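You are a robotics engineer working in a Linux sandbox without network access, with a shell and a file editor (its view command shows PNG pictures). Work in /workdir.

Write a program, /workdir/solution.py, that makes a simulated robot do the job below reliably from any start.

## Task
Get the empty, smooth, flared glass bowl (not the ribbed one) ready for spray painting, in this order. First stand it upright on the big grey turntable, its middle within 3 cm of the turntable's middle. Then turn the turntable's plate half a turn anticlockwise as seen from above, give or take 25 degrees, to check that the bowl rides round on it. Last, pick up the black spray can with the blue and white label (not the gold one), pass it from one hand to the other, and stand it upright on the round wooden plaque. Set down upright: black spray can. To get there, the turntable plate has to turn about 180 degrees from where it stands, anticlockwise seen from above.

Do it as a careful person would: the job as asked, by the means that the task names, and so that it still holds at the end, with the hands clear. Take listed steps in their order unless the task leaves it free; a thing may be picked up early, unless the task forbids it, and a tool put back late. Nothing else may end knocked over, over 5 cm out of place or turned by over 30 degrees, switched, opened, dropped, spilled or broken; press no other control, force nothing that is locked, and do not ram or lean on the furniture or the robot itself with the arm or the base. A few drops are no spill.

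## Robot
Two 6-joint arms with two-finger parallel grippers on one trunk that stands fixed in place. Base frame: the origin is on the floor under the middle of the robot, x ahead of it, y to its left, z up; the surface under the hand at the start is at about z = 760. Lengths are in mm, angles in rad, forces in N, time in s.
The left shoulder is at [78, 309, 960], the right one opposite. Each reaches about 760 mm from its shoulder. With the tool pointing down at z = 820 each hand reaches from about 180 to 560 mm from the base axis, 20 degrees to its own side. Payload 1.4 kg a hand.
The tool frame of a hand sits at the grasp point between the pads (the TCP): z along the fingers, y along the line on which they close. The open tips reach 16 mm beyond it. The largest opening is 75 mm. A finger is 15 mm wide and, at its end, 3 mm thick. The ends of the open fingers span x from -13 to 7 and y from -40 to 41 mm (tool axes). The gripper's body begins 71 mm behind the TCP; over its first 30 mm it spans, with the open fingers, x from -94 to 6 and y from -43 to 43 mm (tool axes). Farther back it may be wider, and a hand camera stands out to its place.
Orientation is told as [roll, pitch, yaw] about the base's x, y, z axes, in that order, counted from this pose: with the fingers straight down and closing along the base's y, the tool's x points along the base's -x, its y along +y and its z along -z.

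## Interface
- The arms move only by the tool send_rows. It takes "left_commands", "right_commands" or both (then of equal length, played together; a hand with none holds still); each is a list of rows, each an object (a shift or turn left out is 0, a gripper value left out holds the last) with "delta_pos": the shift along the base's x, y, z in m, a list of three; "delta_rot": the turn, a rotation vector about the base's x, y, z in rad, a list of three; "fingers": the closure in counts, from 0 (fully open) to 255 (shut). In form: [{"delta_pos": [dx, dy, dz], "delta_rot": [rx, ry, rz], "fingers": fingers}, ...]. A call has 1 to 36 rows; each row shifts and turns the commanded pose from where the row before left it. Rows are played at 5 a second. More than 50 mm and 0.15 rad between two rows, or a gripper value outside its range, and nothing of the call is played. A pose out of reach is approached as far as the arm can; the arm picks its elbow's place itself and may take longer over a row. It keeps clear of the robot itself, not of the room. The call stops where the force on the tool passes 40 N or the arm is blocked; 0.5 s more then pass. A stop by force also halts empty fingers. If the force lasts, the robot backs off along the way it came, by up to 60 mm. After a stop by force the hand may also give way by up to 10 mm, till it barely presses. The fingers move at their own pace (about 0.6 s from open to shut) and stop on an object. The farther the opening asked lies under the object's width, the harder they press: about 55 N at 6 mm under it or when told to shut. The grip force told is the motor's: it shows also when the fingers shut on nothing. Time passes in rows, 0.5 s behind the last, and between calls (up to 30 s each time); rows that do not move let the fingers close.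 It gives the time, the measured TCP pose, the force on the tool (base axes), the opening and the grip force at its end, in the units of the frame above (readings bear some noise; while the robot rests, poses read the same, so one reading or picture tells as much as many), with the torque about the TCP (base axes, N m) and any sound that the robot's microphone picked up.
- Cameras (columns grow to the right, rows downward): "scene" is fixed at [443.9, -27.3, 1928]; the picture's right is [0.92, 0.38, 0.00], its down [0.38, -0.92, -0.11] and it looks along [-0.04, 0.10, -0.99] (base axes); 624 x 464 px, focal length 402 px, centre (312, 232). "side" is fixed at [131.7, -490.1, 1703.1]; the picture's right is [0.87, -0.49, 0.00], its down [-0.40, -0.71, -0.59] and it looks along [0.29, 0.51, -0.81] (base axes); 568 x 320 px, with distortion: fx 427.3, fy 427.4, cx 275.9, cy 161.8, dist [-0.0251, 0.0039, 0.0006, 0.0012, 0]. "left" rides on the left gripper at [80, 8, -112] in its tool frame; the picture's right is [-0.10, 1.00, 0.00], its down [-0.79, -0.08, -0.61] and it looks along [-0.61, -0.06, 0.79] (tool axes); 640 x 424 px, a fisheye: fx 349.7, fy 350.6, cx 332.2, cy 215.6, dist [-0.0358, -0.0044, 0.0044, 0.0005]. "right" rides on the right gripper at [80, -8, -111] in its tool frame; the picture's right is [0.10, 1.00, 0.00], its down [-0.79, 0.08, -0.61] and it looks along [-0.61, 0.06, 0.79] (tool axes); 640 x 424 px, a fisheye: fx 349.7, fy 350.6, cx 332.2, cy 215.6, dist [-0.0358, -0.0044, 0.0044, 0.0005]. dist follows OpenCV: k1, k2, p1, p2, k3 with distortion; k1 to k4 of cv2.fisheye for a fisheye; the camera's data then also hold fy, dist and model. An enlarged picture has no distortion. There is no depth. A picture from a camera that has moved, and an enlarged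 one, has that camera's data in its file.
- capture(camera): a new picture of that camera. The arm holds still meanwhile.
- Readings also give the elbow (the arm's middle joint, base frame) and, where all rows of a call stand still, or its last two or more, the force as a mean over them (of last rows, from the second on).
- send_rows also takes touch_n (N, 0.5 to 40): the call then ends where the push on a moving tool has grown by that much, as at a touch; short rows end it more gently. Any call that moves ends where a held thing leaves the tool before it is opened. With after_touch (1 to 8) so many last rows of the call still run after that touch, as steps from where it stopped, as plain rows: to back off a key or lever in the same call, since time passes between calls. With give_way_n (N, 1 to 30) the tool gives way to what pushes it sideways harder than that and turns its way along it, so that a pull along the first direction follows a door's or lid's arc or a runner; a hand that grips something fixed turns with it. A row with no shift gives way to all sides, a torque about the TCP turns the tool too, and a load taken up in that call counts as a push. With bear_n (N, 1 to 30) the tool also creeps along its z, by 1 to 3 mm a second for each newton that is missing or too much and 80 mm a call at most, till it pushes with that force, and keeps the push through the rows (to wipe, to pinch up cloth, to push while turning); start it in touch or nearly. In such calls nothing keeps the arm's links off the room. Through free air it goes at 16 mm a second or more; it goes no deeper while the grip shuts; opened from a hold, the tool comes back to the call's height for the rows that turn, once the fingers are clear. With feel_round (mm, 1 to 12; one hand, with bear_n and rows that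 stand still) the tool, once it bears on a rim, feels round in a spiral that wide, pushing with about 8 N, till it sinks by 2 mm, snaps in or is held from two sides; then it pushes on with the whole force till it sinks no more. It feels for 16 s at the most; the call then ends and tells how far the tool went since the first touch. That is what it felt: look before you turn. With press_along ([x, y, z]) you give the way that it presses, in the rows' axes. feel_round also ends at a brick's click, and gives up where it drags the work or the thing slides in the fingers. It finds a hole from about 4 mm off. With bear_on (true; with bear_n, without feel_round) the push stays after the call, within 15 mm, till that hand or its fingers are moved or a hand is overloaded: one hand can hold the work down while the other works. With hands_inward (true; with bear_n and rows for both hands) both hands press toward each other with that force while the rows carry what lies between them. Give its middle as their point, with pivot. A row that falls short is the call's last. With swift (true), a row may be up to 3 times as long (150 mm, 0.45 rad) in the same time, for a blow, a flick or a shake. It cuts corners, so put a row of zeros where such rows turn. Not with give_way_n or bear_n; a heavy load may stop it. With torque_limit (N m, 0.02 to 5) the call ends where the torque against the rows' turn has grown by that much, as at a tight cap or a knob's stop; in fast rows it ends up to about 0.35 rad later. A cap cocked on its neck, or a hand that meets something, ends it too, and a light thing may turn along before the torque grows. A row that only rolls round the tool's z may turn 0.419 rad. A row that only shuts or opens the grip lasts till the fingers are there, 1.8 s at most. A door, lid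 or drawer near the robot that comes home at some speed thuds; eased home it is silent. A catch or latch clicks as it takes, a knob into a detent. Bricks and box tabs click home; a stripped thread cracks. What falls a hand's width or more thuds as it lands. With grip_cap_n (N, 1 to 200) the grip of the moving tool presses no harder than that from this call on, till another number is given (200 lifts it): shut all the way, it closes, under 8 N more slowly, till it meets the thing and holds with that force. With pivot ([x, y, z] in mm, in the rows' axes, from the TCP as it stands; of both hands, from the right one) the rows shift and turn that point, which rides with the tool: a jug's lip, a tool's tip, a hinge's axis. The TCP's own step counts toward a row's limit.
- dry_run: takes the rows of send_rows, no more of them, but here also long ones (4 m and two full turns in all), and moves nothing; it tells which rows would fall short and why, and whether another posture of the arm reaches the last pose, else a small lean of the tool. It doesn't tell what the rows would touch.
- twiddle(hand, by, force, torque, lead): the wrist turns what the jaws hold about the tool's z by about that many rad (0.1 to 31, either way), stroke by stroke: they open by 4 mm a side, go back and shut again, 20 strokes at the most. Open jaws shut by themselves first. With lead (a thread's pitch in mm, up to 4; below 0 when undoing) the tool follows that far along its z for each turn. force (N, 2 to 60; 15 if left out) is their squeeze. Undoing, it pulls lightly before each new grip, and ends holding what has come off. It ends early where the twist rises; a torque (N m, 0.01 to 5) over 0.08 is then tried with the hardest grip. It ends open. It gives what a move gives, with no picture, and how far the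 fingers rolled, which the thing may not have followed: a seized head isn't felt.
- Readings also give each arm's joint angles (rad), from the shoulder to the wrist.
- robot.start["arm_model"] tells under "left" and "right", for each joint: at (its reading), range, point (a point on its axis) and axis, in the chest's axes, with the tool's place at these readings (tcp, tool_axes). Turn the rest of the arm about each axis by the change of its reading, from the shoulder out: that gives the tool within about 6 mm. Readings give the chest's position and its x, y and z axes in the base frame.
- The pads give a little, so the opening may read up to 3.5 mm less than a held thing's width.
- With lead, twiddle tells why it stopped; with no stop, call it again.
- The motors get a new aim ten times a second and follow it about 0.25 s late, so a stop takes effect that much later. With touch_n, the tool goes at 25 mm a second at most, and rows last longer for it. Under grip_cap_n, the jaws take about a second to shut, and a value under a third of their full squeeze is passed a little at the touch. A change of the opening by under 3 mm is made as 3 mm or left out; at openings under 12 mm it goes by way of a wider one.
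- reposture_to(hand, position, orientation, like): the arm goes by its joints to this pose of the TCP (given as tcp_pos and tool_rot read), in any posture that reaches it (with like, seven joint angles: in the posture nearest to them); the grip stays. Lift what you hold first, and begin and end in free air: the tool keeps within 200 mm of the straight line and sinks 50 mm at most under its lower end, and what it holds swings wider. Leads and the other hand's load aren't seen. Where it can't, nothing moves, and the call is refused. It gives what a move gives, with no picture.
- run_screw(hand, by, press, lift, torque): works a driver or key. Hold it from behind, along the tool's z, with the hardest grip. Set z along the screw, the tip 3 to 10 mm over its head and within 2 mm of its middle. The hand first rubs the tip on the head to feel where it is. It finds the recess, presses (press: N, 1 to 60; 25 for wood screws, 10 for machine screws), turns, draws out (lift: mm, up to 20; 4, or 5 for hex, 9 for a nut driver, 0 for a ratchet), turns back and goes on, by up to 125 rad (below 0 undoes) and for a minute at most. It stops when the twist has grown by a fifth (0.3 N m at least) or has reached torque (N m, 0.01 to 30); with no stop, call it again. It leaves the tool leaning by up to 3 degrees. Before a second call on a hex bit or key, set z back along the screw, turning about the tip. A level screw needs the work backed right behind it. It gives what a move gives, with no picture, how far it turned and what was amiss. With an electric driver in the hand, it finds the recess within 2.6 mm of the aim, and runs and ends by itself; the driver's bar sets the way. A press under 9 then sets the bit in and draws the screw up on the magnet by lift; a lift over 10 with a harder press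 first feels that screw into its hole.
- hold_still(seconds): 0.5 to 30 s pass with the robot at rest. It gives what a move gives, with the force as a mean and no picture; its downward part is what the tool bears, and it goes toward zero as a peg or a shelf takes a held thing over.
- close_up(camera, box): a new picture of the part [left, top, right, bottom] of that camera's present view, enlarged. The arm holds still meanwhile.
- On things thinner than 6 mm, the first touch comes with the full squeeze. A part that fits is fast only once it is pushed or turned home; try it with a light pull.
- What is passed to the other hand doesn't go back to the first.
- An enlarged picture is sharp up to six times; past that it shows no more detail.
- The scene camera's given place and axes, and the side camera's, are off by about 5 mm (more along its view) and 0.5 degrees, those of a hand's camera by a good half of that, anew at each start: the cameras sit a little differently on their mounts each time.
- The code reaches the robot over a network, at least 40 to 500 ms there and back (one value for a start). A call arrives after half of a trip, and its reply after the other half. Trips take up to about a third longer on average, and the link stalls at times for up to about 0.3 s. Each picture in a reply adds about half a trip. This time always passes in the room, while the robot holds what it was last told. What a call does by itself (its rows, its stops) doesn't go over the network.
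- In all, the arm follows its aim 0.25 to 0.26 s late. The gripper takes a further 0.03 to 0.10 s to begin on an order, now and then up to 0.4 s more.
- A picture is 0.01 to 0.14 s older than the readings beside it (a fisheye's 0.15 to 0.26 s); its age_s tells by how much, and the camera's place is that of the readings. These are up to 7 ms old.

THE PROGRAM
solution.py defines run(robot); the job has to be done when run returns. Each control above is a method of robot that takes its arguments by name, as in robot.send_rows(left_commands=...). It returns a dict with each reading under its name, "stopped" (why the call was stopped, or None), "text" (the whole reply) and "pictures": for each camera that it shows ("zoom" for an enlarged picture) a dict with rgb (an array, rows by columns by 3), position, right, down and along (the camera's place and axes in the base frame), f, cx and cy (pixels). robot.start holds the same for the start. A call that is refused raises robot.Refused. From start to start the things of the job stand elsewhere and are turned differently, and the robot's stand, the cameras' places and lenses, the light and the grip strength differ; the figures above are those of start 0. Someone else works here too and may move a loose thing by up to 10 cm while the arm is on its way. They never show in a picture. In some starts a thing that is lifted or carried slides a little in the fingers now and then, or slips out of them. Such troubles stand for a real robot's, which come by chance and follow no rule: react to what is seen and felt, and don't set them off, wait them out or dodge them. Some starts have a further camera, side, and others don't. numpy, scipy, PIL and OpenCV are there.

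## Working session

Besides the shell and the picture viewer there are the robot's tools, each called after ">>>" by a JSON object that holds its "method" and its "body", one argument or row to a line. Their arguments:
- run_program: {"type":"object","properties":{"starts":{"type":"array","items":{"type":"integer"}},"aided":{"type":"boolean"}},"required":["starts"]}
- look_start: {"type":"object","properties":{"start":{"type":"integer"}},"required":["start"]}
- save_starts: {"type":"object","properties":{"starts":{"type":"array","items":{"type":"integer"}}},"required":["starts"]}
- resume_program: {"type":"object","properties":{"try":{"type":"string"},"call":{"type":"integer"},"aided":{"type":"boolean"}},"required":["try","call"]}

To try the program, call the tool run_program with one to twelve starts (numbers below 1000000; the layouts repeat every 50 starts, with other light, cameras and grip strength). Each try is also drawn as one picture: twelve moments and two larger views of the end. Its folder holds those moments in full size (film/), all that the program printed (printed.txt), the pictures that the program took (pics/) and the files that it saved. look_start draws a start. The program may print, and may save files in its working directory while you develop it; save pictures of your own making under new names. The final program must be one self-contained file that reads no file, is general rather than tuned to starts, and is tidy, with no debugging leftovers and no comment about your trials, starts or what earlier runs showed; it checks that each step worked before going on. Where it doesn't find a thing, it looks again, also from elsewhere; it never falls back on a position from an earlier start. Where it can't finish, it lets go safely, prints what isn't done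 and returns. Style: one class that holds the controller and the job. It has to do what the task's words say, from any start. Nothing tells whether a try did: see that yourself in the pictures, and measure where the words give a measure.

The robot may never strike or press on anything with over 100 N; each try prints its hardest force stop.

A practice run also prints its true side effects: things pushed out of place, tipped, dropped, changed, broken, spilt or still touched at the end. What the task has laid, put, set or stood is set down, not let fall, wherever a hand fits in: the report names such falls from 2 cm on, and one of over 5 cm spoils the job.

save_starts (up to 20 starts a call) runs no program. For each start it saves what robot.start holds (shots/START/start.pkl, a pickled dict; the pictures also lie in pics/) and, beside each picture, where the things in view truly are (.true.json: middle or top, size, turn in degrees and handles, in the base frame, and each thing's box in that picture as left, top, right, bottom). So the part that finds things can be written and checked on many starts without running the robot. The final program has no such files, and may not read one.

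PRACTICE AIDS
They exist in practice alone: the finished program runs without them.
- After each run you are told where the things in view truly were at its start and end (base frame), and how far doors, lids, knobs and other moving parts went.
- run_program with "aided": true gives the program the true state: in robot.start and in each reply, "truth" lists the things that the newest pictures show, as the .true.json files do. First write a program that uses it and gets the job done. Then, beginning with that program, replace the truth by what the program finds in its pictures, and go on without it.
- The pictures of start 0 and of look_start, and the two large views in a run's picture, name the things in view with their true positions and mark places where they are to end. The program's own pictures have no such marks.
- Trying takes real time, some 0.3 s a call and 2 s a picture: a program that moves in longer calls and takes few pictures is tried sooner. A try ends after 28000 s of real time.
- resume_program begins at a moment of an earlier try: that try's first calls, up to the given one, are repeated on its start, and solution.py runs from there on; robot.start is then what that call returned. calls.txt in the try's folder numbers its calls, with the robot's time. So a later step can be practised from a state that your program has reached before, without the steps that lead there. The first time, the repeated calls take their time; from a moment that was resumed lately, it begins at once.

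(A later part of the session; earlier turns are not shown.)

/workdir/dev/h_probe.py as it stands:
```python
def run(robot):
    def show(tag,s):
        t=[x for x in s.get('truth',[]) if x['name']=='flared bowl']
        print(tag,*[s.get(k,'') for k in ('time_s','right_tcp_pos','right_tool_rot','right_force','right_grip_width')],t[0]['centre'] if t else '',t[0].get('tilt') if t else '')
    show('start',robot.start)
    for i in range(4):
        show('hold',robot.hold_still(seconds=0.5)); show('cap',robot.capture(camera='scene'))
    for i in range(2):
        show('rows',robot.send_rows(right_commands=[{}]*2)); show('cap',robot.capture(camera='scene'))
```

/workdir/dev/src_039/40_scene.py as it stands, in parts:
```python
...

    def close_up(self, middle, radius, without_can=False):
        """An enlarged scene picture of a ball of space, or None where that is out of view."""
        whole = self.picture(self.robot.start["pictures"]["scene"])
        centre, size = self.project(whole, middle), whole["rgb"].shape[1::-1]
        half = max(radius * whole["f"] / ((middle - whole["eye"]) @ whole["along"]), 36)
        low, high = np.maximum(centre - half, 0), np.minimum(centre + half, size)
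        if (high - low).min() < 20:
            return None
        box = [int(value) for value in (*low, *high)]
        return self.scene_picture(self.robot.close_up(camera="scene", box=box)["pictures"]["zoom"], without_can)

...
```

>>> {"method": "run_program", "body": {
  "starts": [40,41,42,43,44,45,46,47,48,49]
}}

```text
start 40: the program ran to its end; ended at 380 s after 225 calls; force stops 0; side effects: none; picture: runs/046_start40/film.png
truly, at the start (base frame, mm): flared bowl middle [614.0, 102.0, 807.0], turned -4.0 degrees; turntable top [628.0, -192.0, 786.0], turned -90.0 degrees; turntable plate middle [628.0, -192.0, 782.0], turned to 0.0 degrees (shut 0.0, open 360.0); black spray paint can middle [387.0, 109.0, 873.0], turned 105.0 degrees; round wooden plaque middle [411.0, -108.0, 766.0], turned 4.0 degrees; black can trigger middle [395.0, 79.0, 960.0], turned to -0.0 degrees (shut 0.0, open 17.0); ribbed bowl middle [638.0, 352.0, 804.0], turned -90.0 degrees; bag of wooden balls middle [646.0, 372.0, 776.0], its own corners [[580.0, 330.0, 774.0], [643.0, 295.0, 770.0], [707.0, 403.0, 802.0], [643.0, 439.0, 805.0]], 86% lying open
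truly, at the end (base frame, mm): flared bowl middle [630.0, -194.0, 833.0], turned 159.0 degrees; turntable top [628.0, -192.0, 786.0], turned 90.0 degrees; turntable plate middle [628.0, -192.0, 782.0], turned to 180.3 degrees (shut 0.0, open 360.0); black spray paint can middle [409.0, -109.0, 885.0], turned 81.0 degrees; round wooden plaque middle [411.0, -108.0, 766.0], turned 4.0 degrees
truly, parts that move: turntable plate turns from 0 (shut) to 360 (open) degrees: 0 at the start, -2.9 to 180.3 on the way, 180.3 at the end; black can trigger turns from 0 (shut) to 17 (open) degrees: -0 at the start, -0 to -0 on the way, -0 at the end; wire stand turns from 0 (shut) to 60 (open) degrees: -0 at the start, -0 to -0 on the way, -0 at the end; glue gun trigger turns from 0 (shut) to 18 (open) degrees: -0 at the start, -0 to -0 on the way, -0 at the end; loaded glue stick slides from 0 (shut) to 100 (open) mm: 30 at the start, 30 to 30 on the way, 30 at the end; outlet switch turns from -14 (shut) to 14 (open) degrees: 14 at the start, 14 to 14 on the way, 14 at the end
Done.

start 41: the program ran to its end; ended at 387 s after 197 calls; force stops 0; side effects: none; picture: runs/046_start41/film.png
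truly, at the start (base frame, mm): flared bowl middle [601.0, 69.0, 807.0], turned 108.0 degrees; turntable top [578.0, -192.0, 786.0], turned -90.0 degrees; turntable plate middle [578.0, -192.0, 782.0], turned to 0.0 degrees (shut 0.0, open 360.0); black spray paint can middle [359.0, 92.0, 873.0], turned 59.0 degrees; round wooden plaque middle [379.0, -93.0, 766.0], turned 93.0 degrees; black can trigger middle [343.0, 66.0, 960.0], turned to -0.0 degrees (shut 0.0, open 17.0); ribbed bowl middle [588.0, 352.0, 804.0], turned -90.0 degrees; bag of wooden balls middle [596.0, 372.0, 776.0], its own corners [[530.0, 330.0, 774.0], [593.0, 295.0, 770.0], [657.0, 403.0, 802.0], [593.0, 439.0, 805.0]], 86% lying open
truly, at the end (base frame, mm): flared bowl middle [582.0, -189.0, 833.0], turned -81.0 degrees; turntable top [578.0, -192.0, 786.0], turned 82.0 degrees; turntable plate middle [578.0, -192.0, 782.0], turned to 172.4 degrees (shut 0.0, open 360.0); black spray paint can middle [369.0, -101.0, 885.0], turned 59.0 degrees; round wooden plaque middle [379.0, -93.0, 766.0], turned 93.0 degrees
truly, parts that move: turntable plate turns from 0 (shut) to 360 (open) degrees: 0 at the start, -3.9 to 172.9 on the way, 172.4 at the end; black can trigger turns from 0 (shut) to 17 (open) degrees: -0 at the start, -0 to -0 on the way, -0 at the end; outlet switch turns from -14 (shut) to 14 (open) degrees: 14 at the start, 14 to 14 on the way, 14 at the end; wire stand turns from 0 (shut) to 60 (open) degrees: -0 at the start, -0 to -0 on the way, -0 at the end; glue gun trigger turns from 0 (shut) to 18 (open) degrees: -0 at the start, -0 to -0 on the way, -0 at the end; loaded glue stick slides from 0 (shut) to 100 (open) mm: 30 at the start, 30 to 30 on the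 way, 30 at the end
Done.

start 42: the program ran to its end; ended at 469 s after 270 calls; force stops 0; side effects: none; picture: runs/046_start42/film.png
truly, at the start (base frame, mm): flared bowl middle [598.0, 169.0, 807.0], turned -10.0 degrees; turntable top [578.0, -142.0, 786.0], turned -90.0 degrees; turntable plate middle [578.0, -142.0, 782.0], turned to 0.0 degrees (shut 0.0, open 360.0); black spray paint can middle [388.0, 297.0, 873.0], turned -106.0 degrees; round wooden plaque middle [356.0, 61.0, 766.0], turned 25.0 degrees; black can trigger middle [396.0, 327.0, 960.0], turned to -0.0 degrees (shut 0.0, open 17.0); ribbed bowl middle [588.0, 402.0, 804.0], turned -90.0 degrees
truly, at the end (base frame, mm): flared bowl middle [575.0, -139.0, 833.0], turned 162.0 degrees; turntable top [578.0, -142.0, 786.0], turned 82.0 degrees; turntable plate middle [578.0, -142.0, 782.0], turned to 171.7 degrees (shut 0.0, open 360.0); black spray paint can middle [350.0, 64.0, 885.0], turned -134.0 degrees; round wooden plaque middle [356.0, 61.0, 766.0], turned 25.0 degrees
truly, parts that move: turntable plate turns from 0 (shut) to 360 (open) degrees: 0 at the start, -0.1 to 171.7 on the way, 171.7 at the end; black can trigger turns from 0 (shut) to 17 (open) degrees: -0 at the start, -0 to -0 on the way, -0 at the end; gold can trigger turns from 0 (shut) to 17 (open) degrees: -0 at the start, -0 to -0 on the way, -0 at the end; wire stand turns from 0 (shut) to 60 (open) degrees: -0 at the start, -0 to -0 on the way, -0 at the end; loaded glue stick slides from 0 (shut) to 100 (open) mm: 30 at the start, 30 to 30 on the way, 30 at the end; glue gun trigger turns from 0 (shut) to 18 (open) degrees: -0 at the start, -0 to -0 on the way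, -0 at the end; outlet switch turns from -14 (shut) to 14 (open) degrees: 14 at the start, 14 to 14 on the way, 14 at the end
Setback: the right arm was stopped: stopped in row 7 (right hand): the arm was blocked; the commanded pose is now the measured one.
Setback: the right arm was stopped: stopped in row 12 (right hand): the arm was blocked; the commanded pose is now the measured one.
Setback: the right arm was stopped: stopped in row 1 (right hand): the arm was blocked; the commanded pose is now the measured one.
Setback: the right arm was stopped: stopped in row 9 (right hand): the arm was blocked; the commanded pose is now the measured one.
Done.

start 43: the program ran to its end; ended at 397 s after 231 calls; force stops 0; side effects: none; picture: runs/046_start43/film.png
truly, at the start (base frame, mm): flared bowl middle [685.0, 13.0, 807.0], turned -103.0 degrees; turntable top [728.0, -242.0, 786.0], turned -90.0 degrees; turntable plate middle [728.0, -242.0, 782.0], turned to 0.0 degrees (shut 0.0, open 360.0); black spray paint can middle [484.0, 208.0, 873.0], turned 51.0 degrees; round wooden plaque middle [393.0, -232.0, 766.0], turned -88.0 degrees; black can trigger middle [465.0, 184.0, 960.0], turned to -0.0 degrees (shut 0.0, open 17.0)
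truly, at the end (base frame, mm): flared bowl middle [727.0, -241.0, 833.0], turned 73.0 degrees; turntable top [728.0, -242.0, 786.0], turned 91.0 degrees; turntable plate middle [728.0, -242.0, 782.0], turned to 180.6 degrees (shut 0.0, open 360.0); black spray paint can middle [398.0, -232.0, 885.0], turned -82.0 degrees; round wooden plaque middle [393.0, -232.0, 766.0], turned -88.0 degrees; black can trigger middle [394.0, -202.0, 972.0], turned to -0.0 degrees (shut 0.0, open 17.0)
truly, parts that move: turntable plate turns from 0 (shut) to 360 (open) degrees: 0 at the start, 0 to 180.8 on the way, 180.6 at the end; black can trigger turns from 0 (shut) to 17 (open) degrees: -0 at the start, -0 to -0 on the way, -0 at the end; wire stand turns from 0 (shut) to 60 (open) degrees: -0 at the start, -0 to -0 on the way, -0 at the end; glue gun trigger turns from 0 (shut) to 18 (open) degrees: -0 at the start, -0 to -0 on the way, -0 at the end; loaded glue stick slides from 0 (shut) to 100 (open) mm: 30 at the start, 30 to 30 on the way, 30 at the end; outlet switch turns from -14 (shut) to 14 (open) degrees: 14 at the start, 14 to 14 on the way, 14 at the end
Done.

start 44: the program ran to its end; ended at 394 s after 201 calls; force stops 0; side effects: none; picture: runs/046_start44/film.png
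truly, at the start (base frame, mm): flared bowl middle [751.0, -35.0, 807.0], turned -129.0 degrees; turntable top [556.0, -262.0, 786.0], turned -135.0 degrees; turntable plate middle [556.0, -262.0, 782.0], turned to 0.0 degrees (shut 0.0, open 360.0); black spray paint can middle [682.0, 159.0, 873.0], turned 79.0 degrees; round wooden plaque middle [401.0, 45.0, 766.0], turned 109.0 degrees; sanding block middle [255.0, -445.0, 775.0], turned -60.0 degrees; outlet switch middle [397.0, -482.0, 798.0], turned to 14.0 degrees (shut -14.0, open 14.0); art brush middle [233.0, -516.0, 764.0], turned -47.0 degrees; glue gun plug middle [453.0, -537.0, 801.0], turned -135.0 degrees
truly, at the end (base frame, mm): flared bowl middle [559.0, -261.0, 833.0], turned 51.0 degrees; turntable top [556.0, -262.0, 786.0], turned 45.0 degrees; turntable plate middle [556.0, -262.0, 782.0], turned to 179.5 degrees (shut 0.0, open 360.0); black spray paint can middle [397.0, 41.0, 885.0], turned 73.0 degrees; round wooden plaque middle [401.0, 45.0, 766.0], turned 109.0 degrees; brush pot middle [226.0, -665.0, 809.0], turned -135.0 degrees; art brush middle [209.0, -541.0, 764.0], turned -43.0 degrees; art brush middle [233.0, -516.0, 764.0], turned -47.0 degrees; sanding block middle [255.0, -445.0, 775.0], turned -60.0 degrees; outlet switch middle [397.0, -482.0, 798.0], turned to 14.0 degrees (shut -14.0, open 14.0); desk fan vanes middle [466.0, -756.0, 1025.0], turned to 0.0 degrees (shut 0.0, open 180.0); glue gun plug middle [453.0, -537.0, 801.0], turned -135.0 degrees
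truly, parts that move: turntable plate turns from 0 (shut) to 360 (open) degrees: 0 at the start, -1.7 to 179.8 on the way, 179.5 at the end; outlet switch turns from -14 (shut) to 14 (open) degrees: 14 at the start, 14 to 14 on the way, 14 at the end; desk fan vanes turns from 0 (shut) to 180 (open) degrees: 0 at the start, 0 to 0 on the way, 0 at the end; black can trigger turns from 0 (shut) to 17 (open) degrees: -0 at the start, -0 to -0 on the way, -0 at the end; wire stand turns from 0 (shut) to 60 (open) degrees: -0 at the start, -0 to -0 on the way, -0 at the end; glue gun trigger turns from 0 (shut) to 18 (open) degrees: -0 at the start, -0 to -0 on the way, -0 at the end; loaded glue stick slides from 0 (shut) to 100 (open) mm: 30 at the start, 30 to 30 on the way, 30 at the end; desk fan speed dial turns from 0 (shut) to 120 (open) degrees: 0 at the start, 0 to 0 on the way, 0 at the end
Done.

start 45: the program ran to its end; ended at 377 s after 214 calls; force stops 0; side effects: none; picture: runs/046_start45/film.png
truly, at the start (base frame, mm): flared bowl middle [587.0, 85.0, 807.0], turned -104.0 degrees; turntable top [628.0, -192.0, 786.0], turned -90.0 degrees; turntable plate middle [628.0, -192.0, 782.0], turned to 0.0 degrees (shut 0.0, open 360.0); black spray paint can middle [319.0, 78.0, 873.0], turned 99.0 degrees; round wooden plaque middle [452.0, -118.0, 766.0], turned -97.0 degrees; black can trigger middle [324.0, 48.0, 960.0], turned to -0.0 degrees (shut 0.0, open 17.0); ribbed bowl middle [638.0, 352.0, 804.0], turned -90.0 degrees; bag of wooden balls middle [646.0, 372.0, 776.0], its own corners [[580.0, 330.0, 774.0], [643.0, 295.0, 770.0], [707.0, 403.0, 802.0], [643.0, 439.0, 805.0]], 86% lying open; sanding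 block middle [545.0, -535.0, 775.0], turned -15.0 degrees
truly, at the end (base frame, mm): flared bowl middle [638.0, -186.0, 833.0], turned 63.0 degrees; turntable top [628.0, -192.0, 786.0], turned 90.0 degrees; turntable plate middle [628.0, -192.0, 782.0], turned to 179.5 degrees (shut 0.0, open 360.0); black spray paint can middle [458.0, -120.0, 886.0], turned 59.0 degrees; round wooden plaque middle [452.0, -118.0, 766.0], turned -97.0 degrees
truly, parts that move: turntable plate turns from 0 (shut) to 360 (open) degrees: 0 at the start, 0 to 180.6 on the way, 179.5 at the end; black can trigger turns from 0 (shut) to 17 (open) degrees: -0 at the start, -0 to -0 on the way, -0 at the end; outlet switch turns from -14 (shut) to 14 (open) degrees: 14 at the start, 14 to 14 on the way, 14 at the end; wire stand turns from 0 (shut) to 60 (open) degrees: -0 at the start, -0 to -0 on the way, -0 at the end; glue gun trigger turns from 0 (shut) to 18 (open) degrees: -0 at the start, -0 to -0 on the way, -0 at the end; loaded glue stick slides from 0 (shut) to 100 (open) mm: 30 at the start, 30 to 30 on the way, 30 at the end
Done.

start 46: the program ran to its end; ended at 355 s after 199 calls; force stops 0; side effects: none; picture: runs/046_start46/film.png
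truly, at the start (base frame, mm): flared bowl middle [701.0, -162.0, 807.0], turned -54.0 degrees; turntable top [485.0, -332.0, 786.0], turned -135.0 degrees; turntable plate middle [485.0, -332.0, 782.0], turned to 0.0 degrees (shut 0.0, open 360.0); black spray paint can middle [554.0, 110.0, 873.0], turned 31.0 degrees; round wooden plaque middle [355.0, -14.0, 766.0], turned -16.0 degrees; black can trigger middle [528.0, 95.0, 960.0], turned to -0.0 degrees (shut 0.0, open 17.0); outlet switch middle [327.0, -553.0, 798.0], turned to 14.0 degrees (shut -14.0, open 14.0); sanding block middle [184.0, -516.0, 775.0], turned -60.0 degrees; glue gun plug middle [382.0, -608.0, 801.0], turned -135.0 degrees; art brush middle [163.0, -587.0, 764.0], turned -47.0 degrees
truly, at the end (base frame, mm): flared bowl middle [483.0, -333.0, 833.0], turned 128.0 degrees; turntable top [485.0, -332.0, 786.0], turned 44.0 degrees; turntable plate middle [485.0, -332.0, 782.0], turned to 179.3 degrees (shut 0.0, open 360.0); black spray paint can middle [351.0, -11.0, 885.0], turned -58.0 degrees; round wooden plaque middle [355.0, -14.0, 766.0], turned -16.0 degrees; sanding block middle [184.0, -516.0, 775.0], turned -60.0 degrees; art brush middle [163.0, -587.0, 764.0], turned -47.0 degrees; art brush middle [138.0, -612.0, 764.0], turned -43.0 degrees; outlet switch middle [327.0, -553.0, 798.0], turned to 14.0 degrees (shut -14.0, open 14.0); brush pot middle [156.0, -735.0, 809.0], turned -135.0 degrees; glue gun plug middle [382.0, -608.0, 801.0], turned -135.0 degrees; desk fan vanes middle [395.0, -826.0, 1025.0], turned to 0.0 degrees (shut 0.0, open 180.0)
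truly, parts that move: turntable plate turns from 0 (shut) to 360 (open) degrees: 0 at the start, -2.9 to 179.3 on the way, 179.3 at the end; black can trigger turns from 0 (shut) to 17 (open) degrees: -0 at the start, -0 to -0 on the way, -0 at the end; outlet switch turns from -14 (shut) to 14 (open) degrees: 14 at the start, 14 to 14 on the way, 14 at the end; desk fan vanes turns from 0 (shut) to 180 (open) degrees: 0 at the start, 0 to 0 on the way, 0 at the end; wire stand turns from 0 (shut) to 60 (open) degrees: -0 at the start, -0 to -0 on the way, -0 at the end; loaded glue stick slides from 0 (shut) to 100 (open) mm: 30 at the start, 30 to 30 on the way, 30 at the end; glue gun trigger turns from 0 (shut) to 18 (open) degrees: -0 at the start, -0 to -0 on the way, -0 at the end; desk fan speed dial turns from 0 (shut) to 120 (open) degrees: 0 at the start, 0 to 0 on the way, 0 at the end
Done.

start 47: the program ran to its end; ended at 401 s after 222 calls; force stops 0; side effects: none; picture: runs/046_start47/film.png
truly, at the start (base frame, mm): flared bowl middle [673.0, 69.0, 807.0], turned -93.0 degrees; turntable top [678.0, -192.0, 786.0], turned -90.0 degrees; turntable plate middle [678.0, -192.0, 782.0], turned to 0.0 degrees (shut 0.0, open 360.0); black spray paint can middle [401.0, 245.0, 873.0], turned 48.0 degrees; round wooden plaque middle [416.0, -91.0, 766.0], turned -13.0 degrees; black can trigger middle [380.0, 222.0, 960.0], turned to -0.0 degrees (shut 0.0, open 17.0)
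truly, at the end (base frame, mm): flared bowl middle [682.0, -192.0, 833.0], turned 90.0 degrees; turntable top [678.0, -192.0, 786.0], turned 92.0 degrees; turntable plate middle [678.0, -192.0, 782.0], turned to 181.9 degrees (shut 0.0, open 360.0); black spray paint can middle [416.0, -86.0, 885.0], turned -52.0 degrees; round wooden plaque middle [416.0, -91.0, 766.0], turned -13.0 degrees
truly, parts that move: turntable plate turns from 0 (shut) to 360 (open) degrees: 0 at the start, -0.7 to 182 on the way, 181.9 at the end; black can trigger turns from 0 (shut) to 17 (open) degrees: -0 at the start, -0 to -0 on the way, -0 at the end; outlet switch turns from -14 (shut) to 14 (open) degrees: 14 at the start, 14 to 14 on the way, 14 at the end; wire stand turns from 0 (shut) to 60 (open) degrees: -0 at the start, -0 to -0 on the way, -0 at the end; glue gun trigger turns from 0 (shut) to 18 (open) degrees: -0 at the start, -0 to -0 on the way, -0 at the end; loaded glue stick slides from 0 (shut) to 100 (open) mm: 30 at the start, 30 to 30 on the way, 30 at the end
Done.

start 48: the program ran to its end; ended at 376 s after 221 calls; force stops 0; side effects: none; picture: runs/046_start48/film.png
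truly, at the start (base frame, mm): flared bowl middle [601.0, 133.0, 807.0], turned 99.0 degrees; turntable top [628.0, -142.0, 786.0], turned -90.0 degrees; turntable plate middle [628.0, -142.0, 782.0], turned to 0.0 degrees (shut 0.0, open 360.0); black spray paint can middle [293.0, 138.0, 873.0], turned 28.0 degrees; round wooden plaque middle [312.0, -139.0, 766.0], turned -78.0 degrees; black can trigger middle [266.0, 124.0, 960.0], turned to -0.0 degrees (shut 0.0, open 17.0); ribbed bowl middle [638.0, 402.0, 804.0], turned -90.0 degrees; bag of wooden balls middle [646.0, 422.0, 776.0], its own corners [[580.0, 380.0, 774.0], [643.0, 345.0, 770.0], [707.0, 453.0, 802.0], [643.0, 489.0, 805.0]], 86% lying open
truly, at the end (base frame, mm): flared bowl middle [622.0, -139.0, 833.0], turned -89.0 degrees; turntable top [628.0, -142.0, 786.0], turned 88.0 degrees; turntable plate middle [628.0, -142.0, 782.0], turned to 177.6 degrees (shut 0.0, open 360.0); black spray paint can middle [309.0, -140.0, 885.0], turned -61.0 degrees; round wooden plaque middle [312.0, -139.0, 766.0], turned -78.0 degrees
truly, parts that move: turntable plate turns from 0 (shut) to 360 (open) degrees: 0 at the start, 0 to 178 on the way, 177.6 at the end; black can trigger turns from 0 (shut) to 17 (open) degrees: -0 at the start, -0 to -0 on the way, -0 at the end; outlet switch turns from -14 (shut) to 14 (open) degrees: 14 at the start, 14 to 14 on the way, 14 at the end; wire stand turns from 0 (shut) to 60 (open) degrees: -0 at the start, -0 to -0 on the way, -0 at the end; glue gun trigger turns from 0 (shut) to 18 (open) degrees: -0 at the start, -0 to -0 on the way, -0 at the end; loaded glue stick slides from 0 (shut) to 100 (open) mm: 30 at the start, 30 to 30 on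 the way, 30 at the end
Done.

start 49: the program ran to its end; ended at 352 s after 208 calls; force stops 0; side effects: none; picture: runs/046_start49/film.png
truly, at the start (base frame, mm): flared bowl middle [573.0, 49.0, 807.0], turned 100.0 degrees; turntable top [578.0, -242.0, 786.0], turned -90.0 degrees; turntable plate middle [578.0, -242.0, 782.0], turned to 0.0 degrees (shut 0.0, open 360.0); black spray paint can middle [396.0, 164.0, 873.0], turned 43.0 degrees; round wooden plaque middle [395.0, -157.0, 766.0], turned 94.0 degrees; black can trigger middle [373.0, 143.0, 960.0], turned to -0.0 degrees (shut 0.0, open 17.0); painting turntable middle [578.0, -242.0, 768.0], turned -90.0 degrees; ribbed bowl middle [588.0, 302.0, 804.0], turned -90.0 degrees; bag of wooden balls middle [596.0, 322.0, 776.0], its own corners [[530.0, 280.0, 774.0], [593.0, 245.0, 770.0], [657.0, 353.0, 802.0], [593.0, 389.0, 805.0]], 86% lying open
truly, at the end (base frame, mm): flared bowl middle [576.0, -240.0, 833.0], turned -82.0 degrees; turntable top [578.0, -242.0, 786.0], turned 88.0 degrees; turntable plate middle [578.0, -242.0, 782.0], turned to 177.9 degrees (shut 0.0, open 360.0); black spray paint can middle [398.0, -149.0, 886.0], turned -75.0 degrees; round wooden plaque middle [395.0, -157.0, 766.0], turned 94.0 degrees
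truly, parts that move: turntable plate turns from 0 (shut) to 360 (open) degrees: 0 at the start, 0 to 177.9 on the way, 177.9 at the end; black can trigger turns from 0 (shut) to 17 (open) degrees: -0 at the start, -0 to -0 on the way, -0 at the end; wire stand turns from 0 (shut) to 60 (open) degrees: -0 at the start, -0 to -0 on the way, -0 at the end; glue gun trigger turns from 0 (shut) to 18 (open) degrees: -0 at the start, -0 to -0 on the way, -0 at the end; outlet switch turns from -14 (shut) to 14 (open) degrees: 14 at the start, 14 to 14 on the way, 14 at the end; loaded glue stick slides from 0 (shut) to 100 (open) mm: 30 at the start, 30 to 30 on the way, 30 at the end
Done.
```

```bash
cd /workdir/runs; python3 - <<'E'
import glob,cv2,json,numpy as np
tiles=[]
for s in range(40,50):
    fs=sorted(glob.glob(f'046_start{s}/pics/*.png'))
    hands=[f for f in fs if f.endswith(('_left.png','_right.png'))]
    taker=hands[-1].split('_')[-1]
    g=[i for i,f in enumerate(hands) if not f.endswith(taker)]
    before=[i for i in g if i<g[-1]-2][-1]
    scene=[f for f in fs if f.endswith('_scene.png')][-1]
    row=[]
    for f in (hands[before+1],hands[g[-1]],scene):
        im=cv2.resize(cv2.imread(f),(300,205),interpolation=cv2.INTER_AREA); cv2.putText(im,f'{s} {f.split("/")[-1][:-4]}',(4,16),0,0.55,(0,0,255),2); row.append(im)
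    tiles.append(np.hstack(row))
cv2.imwrite('/workdir/tmp/final.png',np.hstack([np.vstack(tiles[:5]),np.vstack(tiles[5:])]))
E
cut -c1-60 046_start42/calls.txt | awk '{printf "%s | ", $0} NR%6==0{print ""}' | sed 's/send_rows/r/g;s/capture/CAP/g;s/close_up/z/g' | head -50
```

```text
1 2.6 s r | 2 7.0 s r | 3 9.4 s r | 4 14.5 s r | 5 14.6 s CAP | 6 15.1 s z | 
7 15.5 s z | 8 16.7 s z | 9 17.1 s z | 10 17.3 s z | 11 24.6 s r | 12 26.9 s r | 
13 27.7 s r | 14 27.8 s CAP | 15 32.9 s r | 16 33.7 s r | 17 33.8 s CAP | 18 38.7 s r | 
19 45.4 s r | 20 46.3 s r | 21 46.4 s CAP | 22 52.2 s r | 23 53.0 s r | 24 53.1 s CAP | 
25 59.9 s r | 26 62.1 s r | 27 69.0 s r | 28 72.4 s r | 29 73.2 s r | 30 73.3 s CAP | 
31 74.6 s r | 32 77.0 s r | 33 77.9 s r | 34 78.0 s CAP | 35 79.1 s r | 36 81.9 s r | 
37 82.7 s r | 38 82.8 s CAP | 39 85.1 s r | 40 87.1 s r | 41 90.0 s r | 42 92.6 s r | 
43 94.0 s r | 44 94.8 s r | 45 94.9 s CAP | 46 96.6 s r | 47 97.8 s r | 48 99.1 s r | 
49 99.2 s CAP | 50 99.4 s z | 51 103.3 s r | 52 104.1 s r | 53 104.2 s CAP | 54 105.9 s r | 
55 109.1 s r | 56 109.9 s r | 57 110.0 s CAP | 58 113.3 s r | 59 114.2 s r | 60 114.3 s CAP | 
61 117.6 s r | 62 118.4 s r | 63 118.5 s CAP | 64 119.6 s r | 65 119.7 s CAP | 66 121.1 s r | 
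67 123.8 s r | 68 125.4 s r | 69 127.0 s r | 70 129.0 s r | 71 130.7 s r | 72 134.1 s r | 
73 139.7 s r | 74 139.8 s CAP | 75 140.0 s z | 76 140.3 s z | 77 141.2 s z | 78 141.5 s z | 
79 141.8 s z | 80 144.4 s r | 81 151.4 s r | 82 153.8 s r | 83 154.6 s r | 84 154.9 s CAP | 
85 157.7 s r | 86 159.9 s r | 87 161.5 s r | 88 168.1 s r | 89 174.4 s r | 90 176.0 s r | 
91 178.4 s r | 92 185.3 s r | 93 186.9 s r | 94 187.0 s CAP | 95 187.2 s z | 96 187.4 s z | 
97 188.4 s z | 98 188.7 s z | 99 189.0 s z | 100 191.2 s r | 101 198.7 s r | 102 200.9 s r | 
103 201.7 s r | 104 201.8 s CAP | 105 204.3 s r | 106 206.5 s r | 107 208.1 s r | 108 214.8 s r | 
109 221.0 s r | 110 222.6 s r | 111 225.0 s r | 112 231.9 s r | 113 234.0 s r | 114 234.1 s CAP | 
115 234.3 s z | 116 234.5 s z | 117 235.6 s z | 118 235.8 s z | 119 236.1 s z | 120 241.3 s r | 
121 248.5 s r | 122 251.1 s r | 123 251.9 s r | 124 252.0 s CAP | 125 253.3 s r | 126 255.6 s r | 
127 256.4 s r | 128 256.5 s CAP | 129 259.4 s r | 130 260.2 s r | 131 260.3 s CAP | 132 261.4 s r | 
133 263.7 s r | 134 266.2 s r | 135 268.4 s r | 136 271.9 s r | 137 274.0 s r | 138 276.9 s r | 
139 278.3 s r | 140 280.3 s r | 141 283.2 s r | 142 285.2 s r | 143 287.7 s r | 144 288.9 s r | 
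145 289.7 s r | 146 289.8 s CAP | 147 293.7 s r | 148 294.7 s r | 149 295.8 s r | 150 296.6 s r | 
151 296.7 s CAP | 152 297.9 s r | 153 298.0 s CAP | 154 300.4 s r | 155 301.4 s r | 156 302.2 s r | 
157 304.9 s r | 158 306.5 s r | 159 308.1 s r | 160 309.9 s r | 161 311.6 s r | 162 314.0 s r | 
163 314.8 s r | 164 314.9 s CAP | 165 316.2 s r | 166 317.1 s r | 167 319.5 s r | 168 320.3 s r | 
169 320.4 s CAP | 170 321.5 s r | 171 322.3 s r | 172 325.4 s r | 173 332.3 s r | 174 335.2 s r | 
175 335.3 s CAP | 176 335.5 s z | 177 335.7 s z | 178 336.7 s z | 179 337.0 s z | 180 337.3 s z | 
181 347.0 s r | 182 350.8 s r | 183 351.6 s r | 184 351.8 s CAP | 185 353.1 s r | 186 355.5 s r | 
187 356.3 s r | 188 356.4 s CAP | 189 357.5 s r | 190 360.1 s r | 191 360.9 s r | 192 361.0 s CAP | 
193 362.1 s r | 194 364.2 s r | 195 366.0 s r | 196 369.0 s r | 197 370.4 s r | 198 371.3 s r | 
199 371.4 s CAP | 200 372.8 s r | 201 375.5 s r | 202 376.3 s r | 203 376.4 s CAP | 204 383.3 s r | 
205 384.1 s r | 206 384.2 s CAP | 207 386.7 s r | 208 388.9 s r | 209 389.7 s r | 210 389.9 s CAP | 
211 391.0 s r | 212 393.7 s r | 213 394.5 s r | 214 394.6 s CAP | 215 396.1 s r | 216 397.9 s r | 
217 399.5 s r | 218 401.1 s r | 219 402.8 s r | 220 404.6 s r | 221 406.2 s r | 222 407.0 s r | 
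223 407.1 s CAP | 224 408.2 s r | 225 409.1 s r | 226 411.3 s r | 227 412.2 s r | 228 412.3 s CAP | 
229 413.4 s r | 230 414.2 s r | 231 417.2 s r | 232 424.2 s r | 233 427.1 s r | 234 427.9 s r | 
235 428.0 s CAP | 236 428.4 s CAP | 237 428.6 s z | 238 431.6 s r | 239 432.4 s r | 240 432.6 s CAP | 
241 435.6 s r | 242 436.4 s r | 243 436.5 s CAP | 244 436.9 s CAP | 245 437.1 s z | 246 438.1 s r | 
247 438.2 s CAP | 248 439.6 s r | 249 442.0 s r | 250 443.6 s r | 251 445.3 s r | 252 447.3 s r | 
253 448.9 s r | 254 449.8 s r | 255 449.9 s CAP | 256 451.0 s r | 257 451.9 s r | 258 454.3 s r | 
259 455.1 s r | 260 455.2 s CAP | 261 456.3 s r | 262 457.2 s r | 263 460.2 s r | 264 466.6 s r | 
265 466.7 s CAP | 266 466.9 s z | 267 467.2 s z | 268 468.2 s z | 269 468.4 s z | 270 468.8 s z | 
```

View /workdir/tmp/final.png

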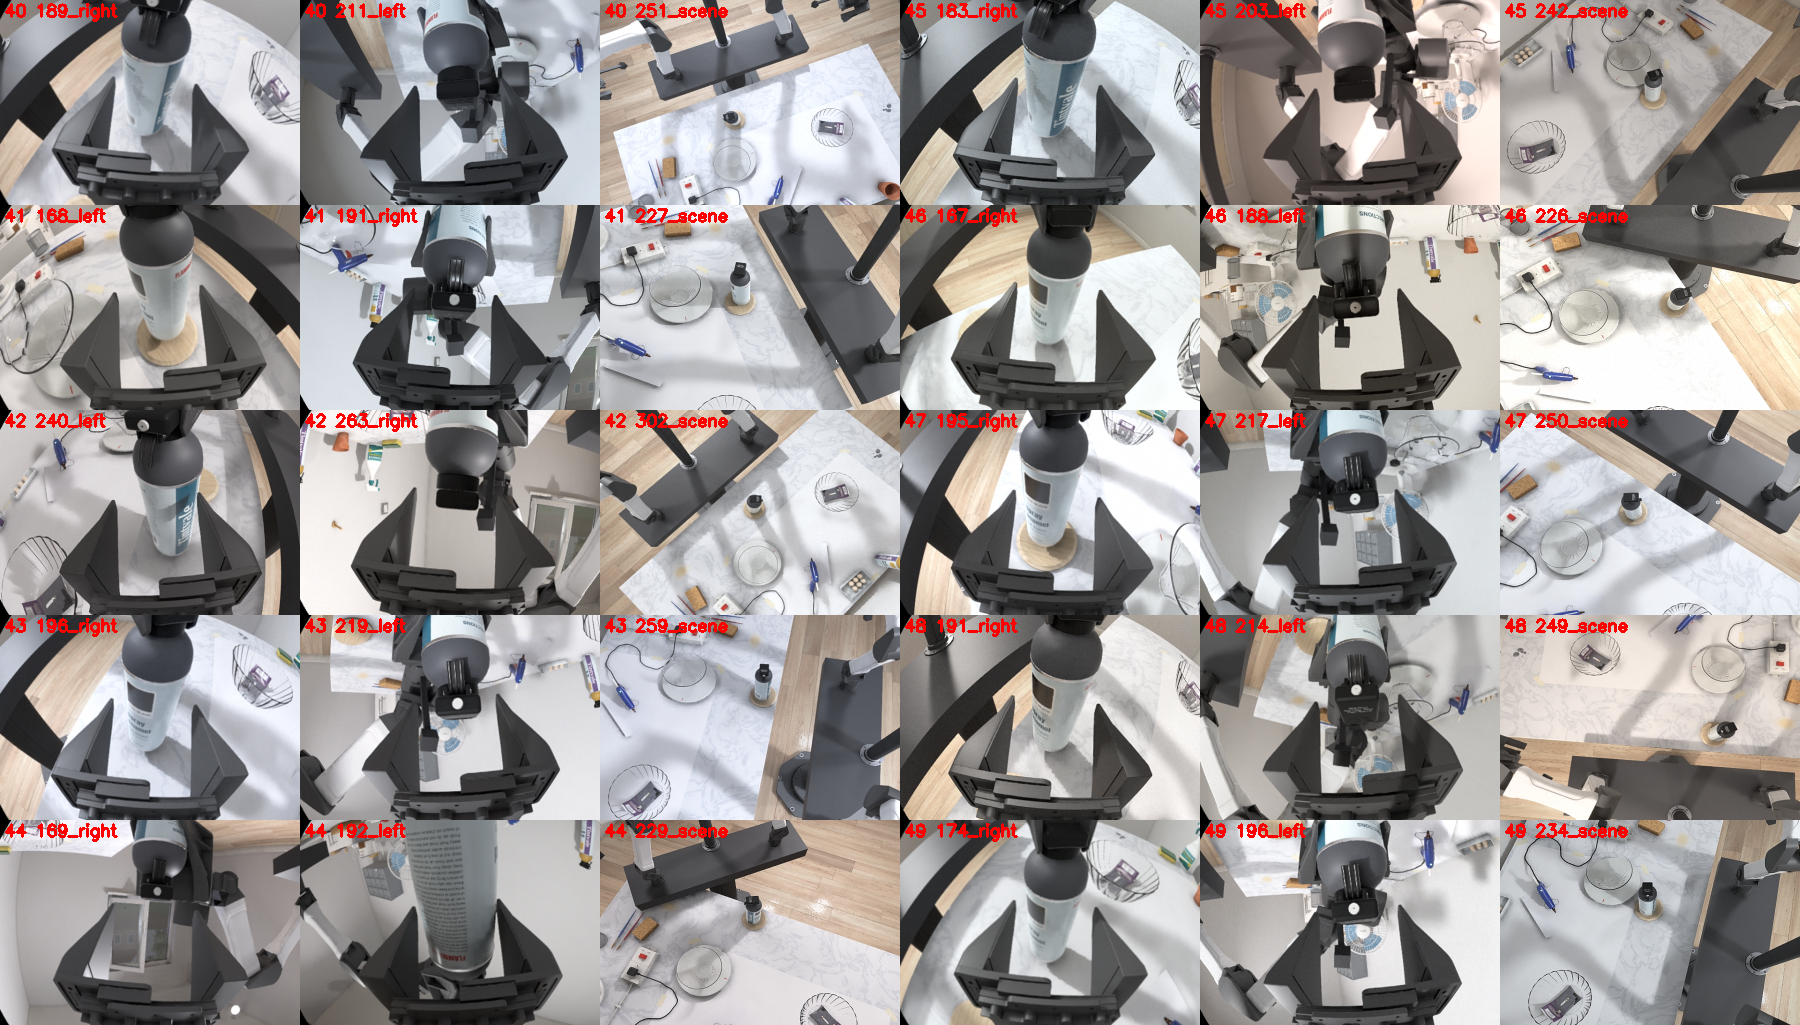

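View /workdir/runs/046_start42/film.png

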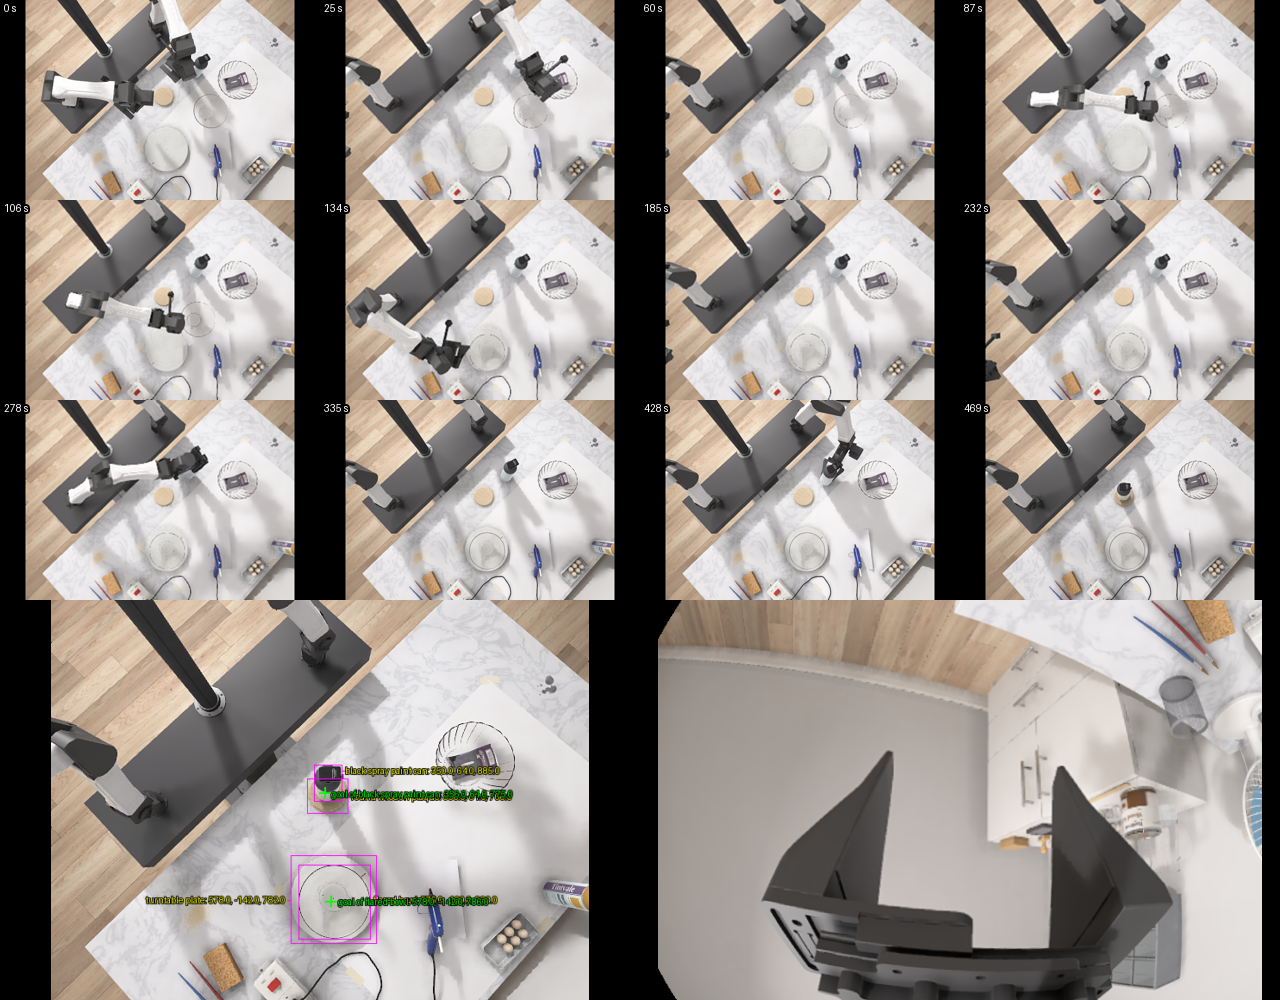

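```bash
cd /workdir && md5sum solution.py && wc -l solution.py && python3 -m py_compile solution.py && echo compiled && grep -nE "truth|open\(|pickle|imwrite|np\.save|np\.load" solution.py; grep -c "^class " solution.py
```

```text
c26b8ef1968eada52704b653468ceac9  solution.py
1609 solution.py
compiled
2
```

```bash
cd /workdir && grep -nE -A3 "^class |^def " solution.py
```

```text
63:def unit(v):
64-    return v / (norm(v, axis=-1, keepdims=True) + 1e-12)
65-
66-
67:def wrap(angle):
68-    return (angle + pi) % (2 * pi) - pi
69-
70-
71:def vec(*parts):
72-    return np.stack(np.broadcast_arrays(*parts), -1).astype(float)
73-
74-
75:def spaced(a, b):
76-    """Points from a to b, at most a step apart."""
77-    return np.linspace(a, b, int(norm(b - a) / STEP) + 2)
78-
--
80:def pose(place=(0, 0, 0), turn=(0, 0, 0)):
81-    """Poses from places and rotation vectors."""
82-    place, turn = np.broadcast_arrays(np.asarray(place, float), np.asarray(turn, float))
83-    T = np.zeros(place.shape[:-1] + (4, 4))
--
89:def spin(angle):
90-    return pose(turn=vec(0, 0, angle))
91-
92-
93:def tool(place, heading, tilt, roll):
94-    """A tool pose that leans from straight down toward a heading and rolls about its fingers."""
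95-    return pose(place) @ spin(heading) @ pose(turn=vec(0, -tilt, 0)) @ FINGERS_DOWN @ spin(roll)
96-
--
98:def carry(T, points):
99-    """Points given in the frames T, in the base frame."""
100-    return np.asarray(points, float) @ np.swapaxes(T[..., :3, :3], -1, -2) + T[..., None, :3, 3]
101-
--
103:def nudge(T, twist):
104-    """T shifted by twist[:3] and turned about its own origin by twist[3:], in base axes."""
105-    twist = np.asarray(twist, float)
106-    moved = pose(turn=twist[..., 3:]) @ T
--
111:def between(A, B):
112-    """The twist that nudges A to B."""
113-    R = B[..., :3, :3] @ np.swapaxes(A[..., :3, :3], -1, -2)
114-    turn = Rotation.from_matrix(R.reshape(-1, 3, 3)).as_rotvec().reshape(R.shape[:-1])
--
118:def raised(T, height):
119-    return pose(vec(0, 0, height)) @ T
120-
121-
122:def backed(T, distance):
123-    return T @ pose(vec(0, 0, -distance))
124-
125-
126:def lean(T):
127-    return float(np.arccos(np.clip(T[2, 2], -1, 1)))
128-
129-
130:def tipped(T):
131-    return lean(T) > 0.08
132-
133-
134:def lies(T):
135-    return lean(T) > 0.5
136-
137-
138:def heading_of(T):
139-    return np.arctan2(T[..., 1, 0], T[..., 0, 0])
140-
141-
142:def upright(place, T):
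143-    """The pose at a place that is level and heads like T."""
144-    return pose(place) @ spin(heading_of(T))
145-
--
147:class Setback(Exception):
148-    """A step did not go as planned: look again and start it over."""
149-
150-
151:class Job:
152-    """The controller and the job."""
153-
154-    def __init__(self, robot):
--
1608:def run(robot):
1609-    Job(robot).run()
```

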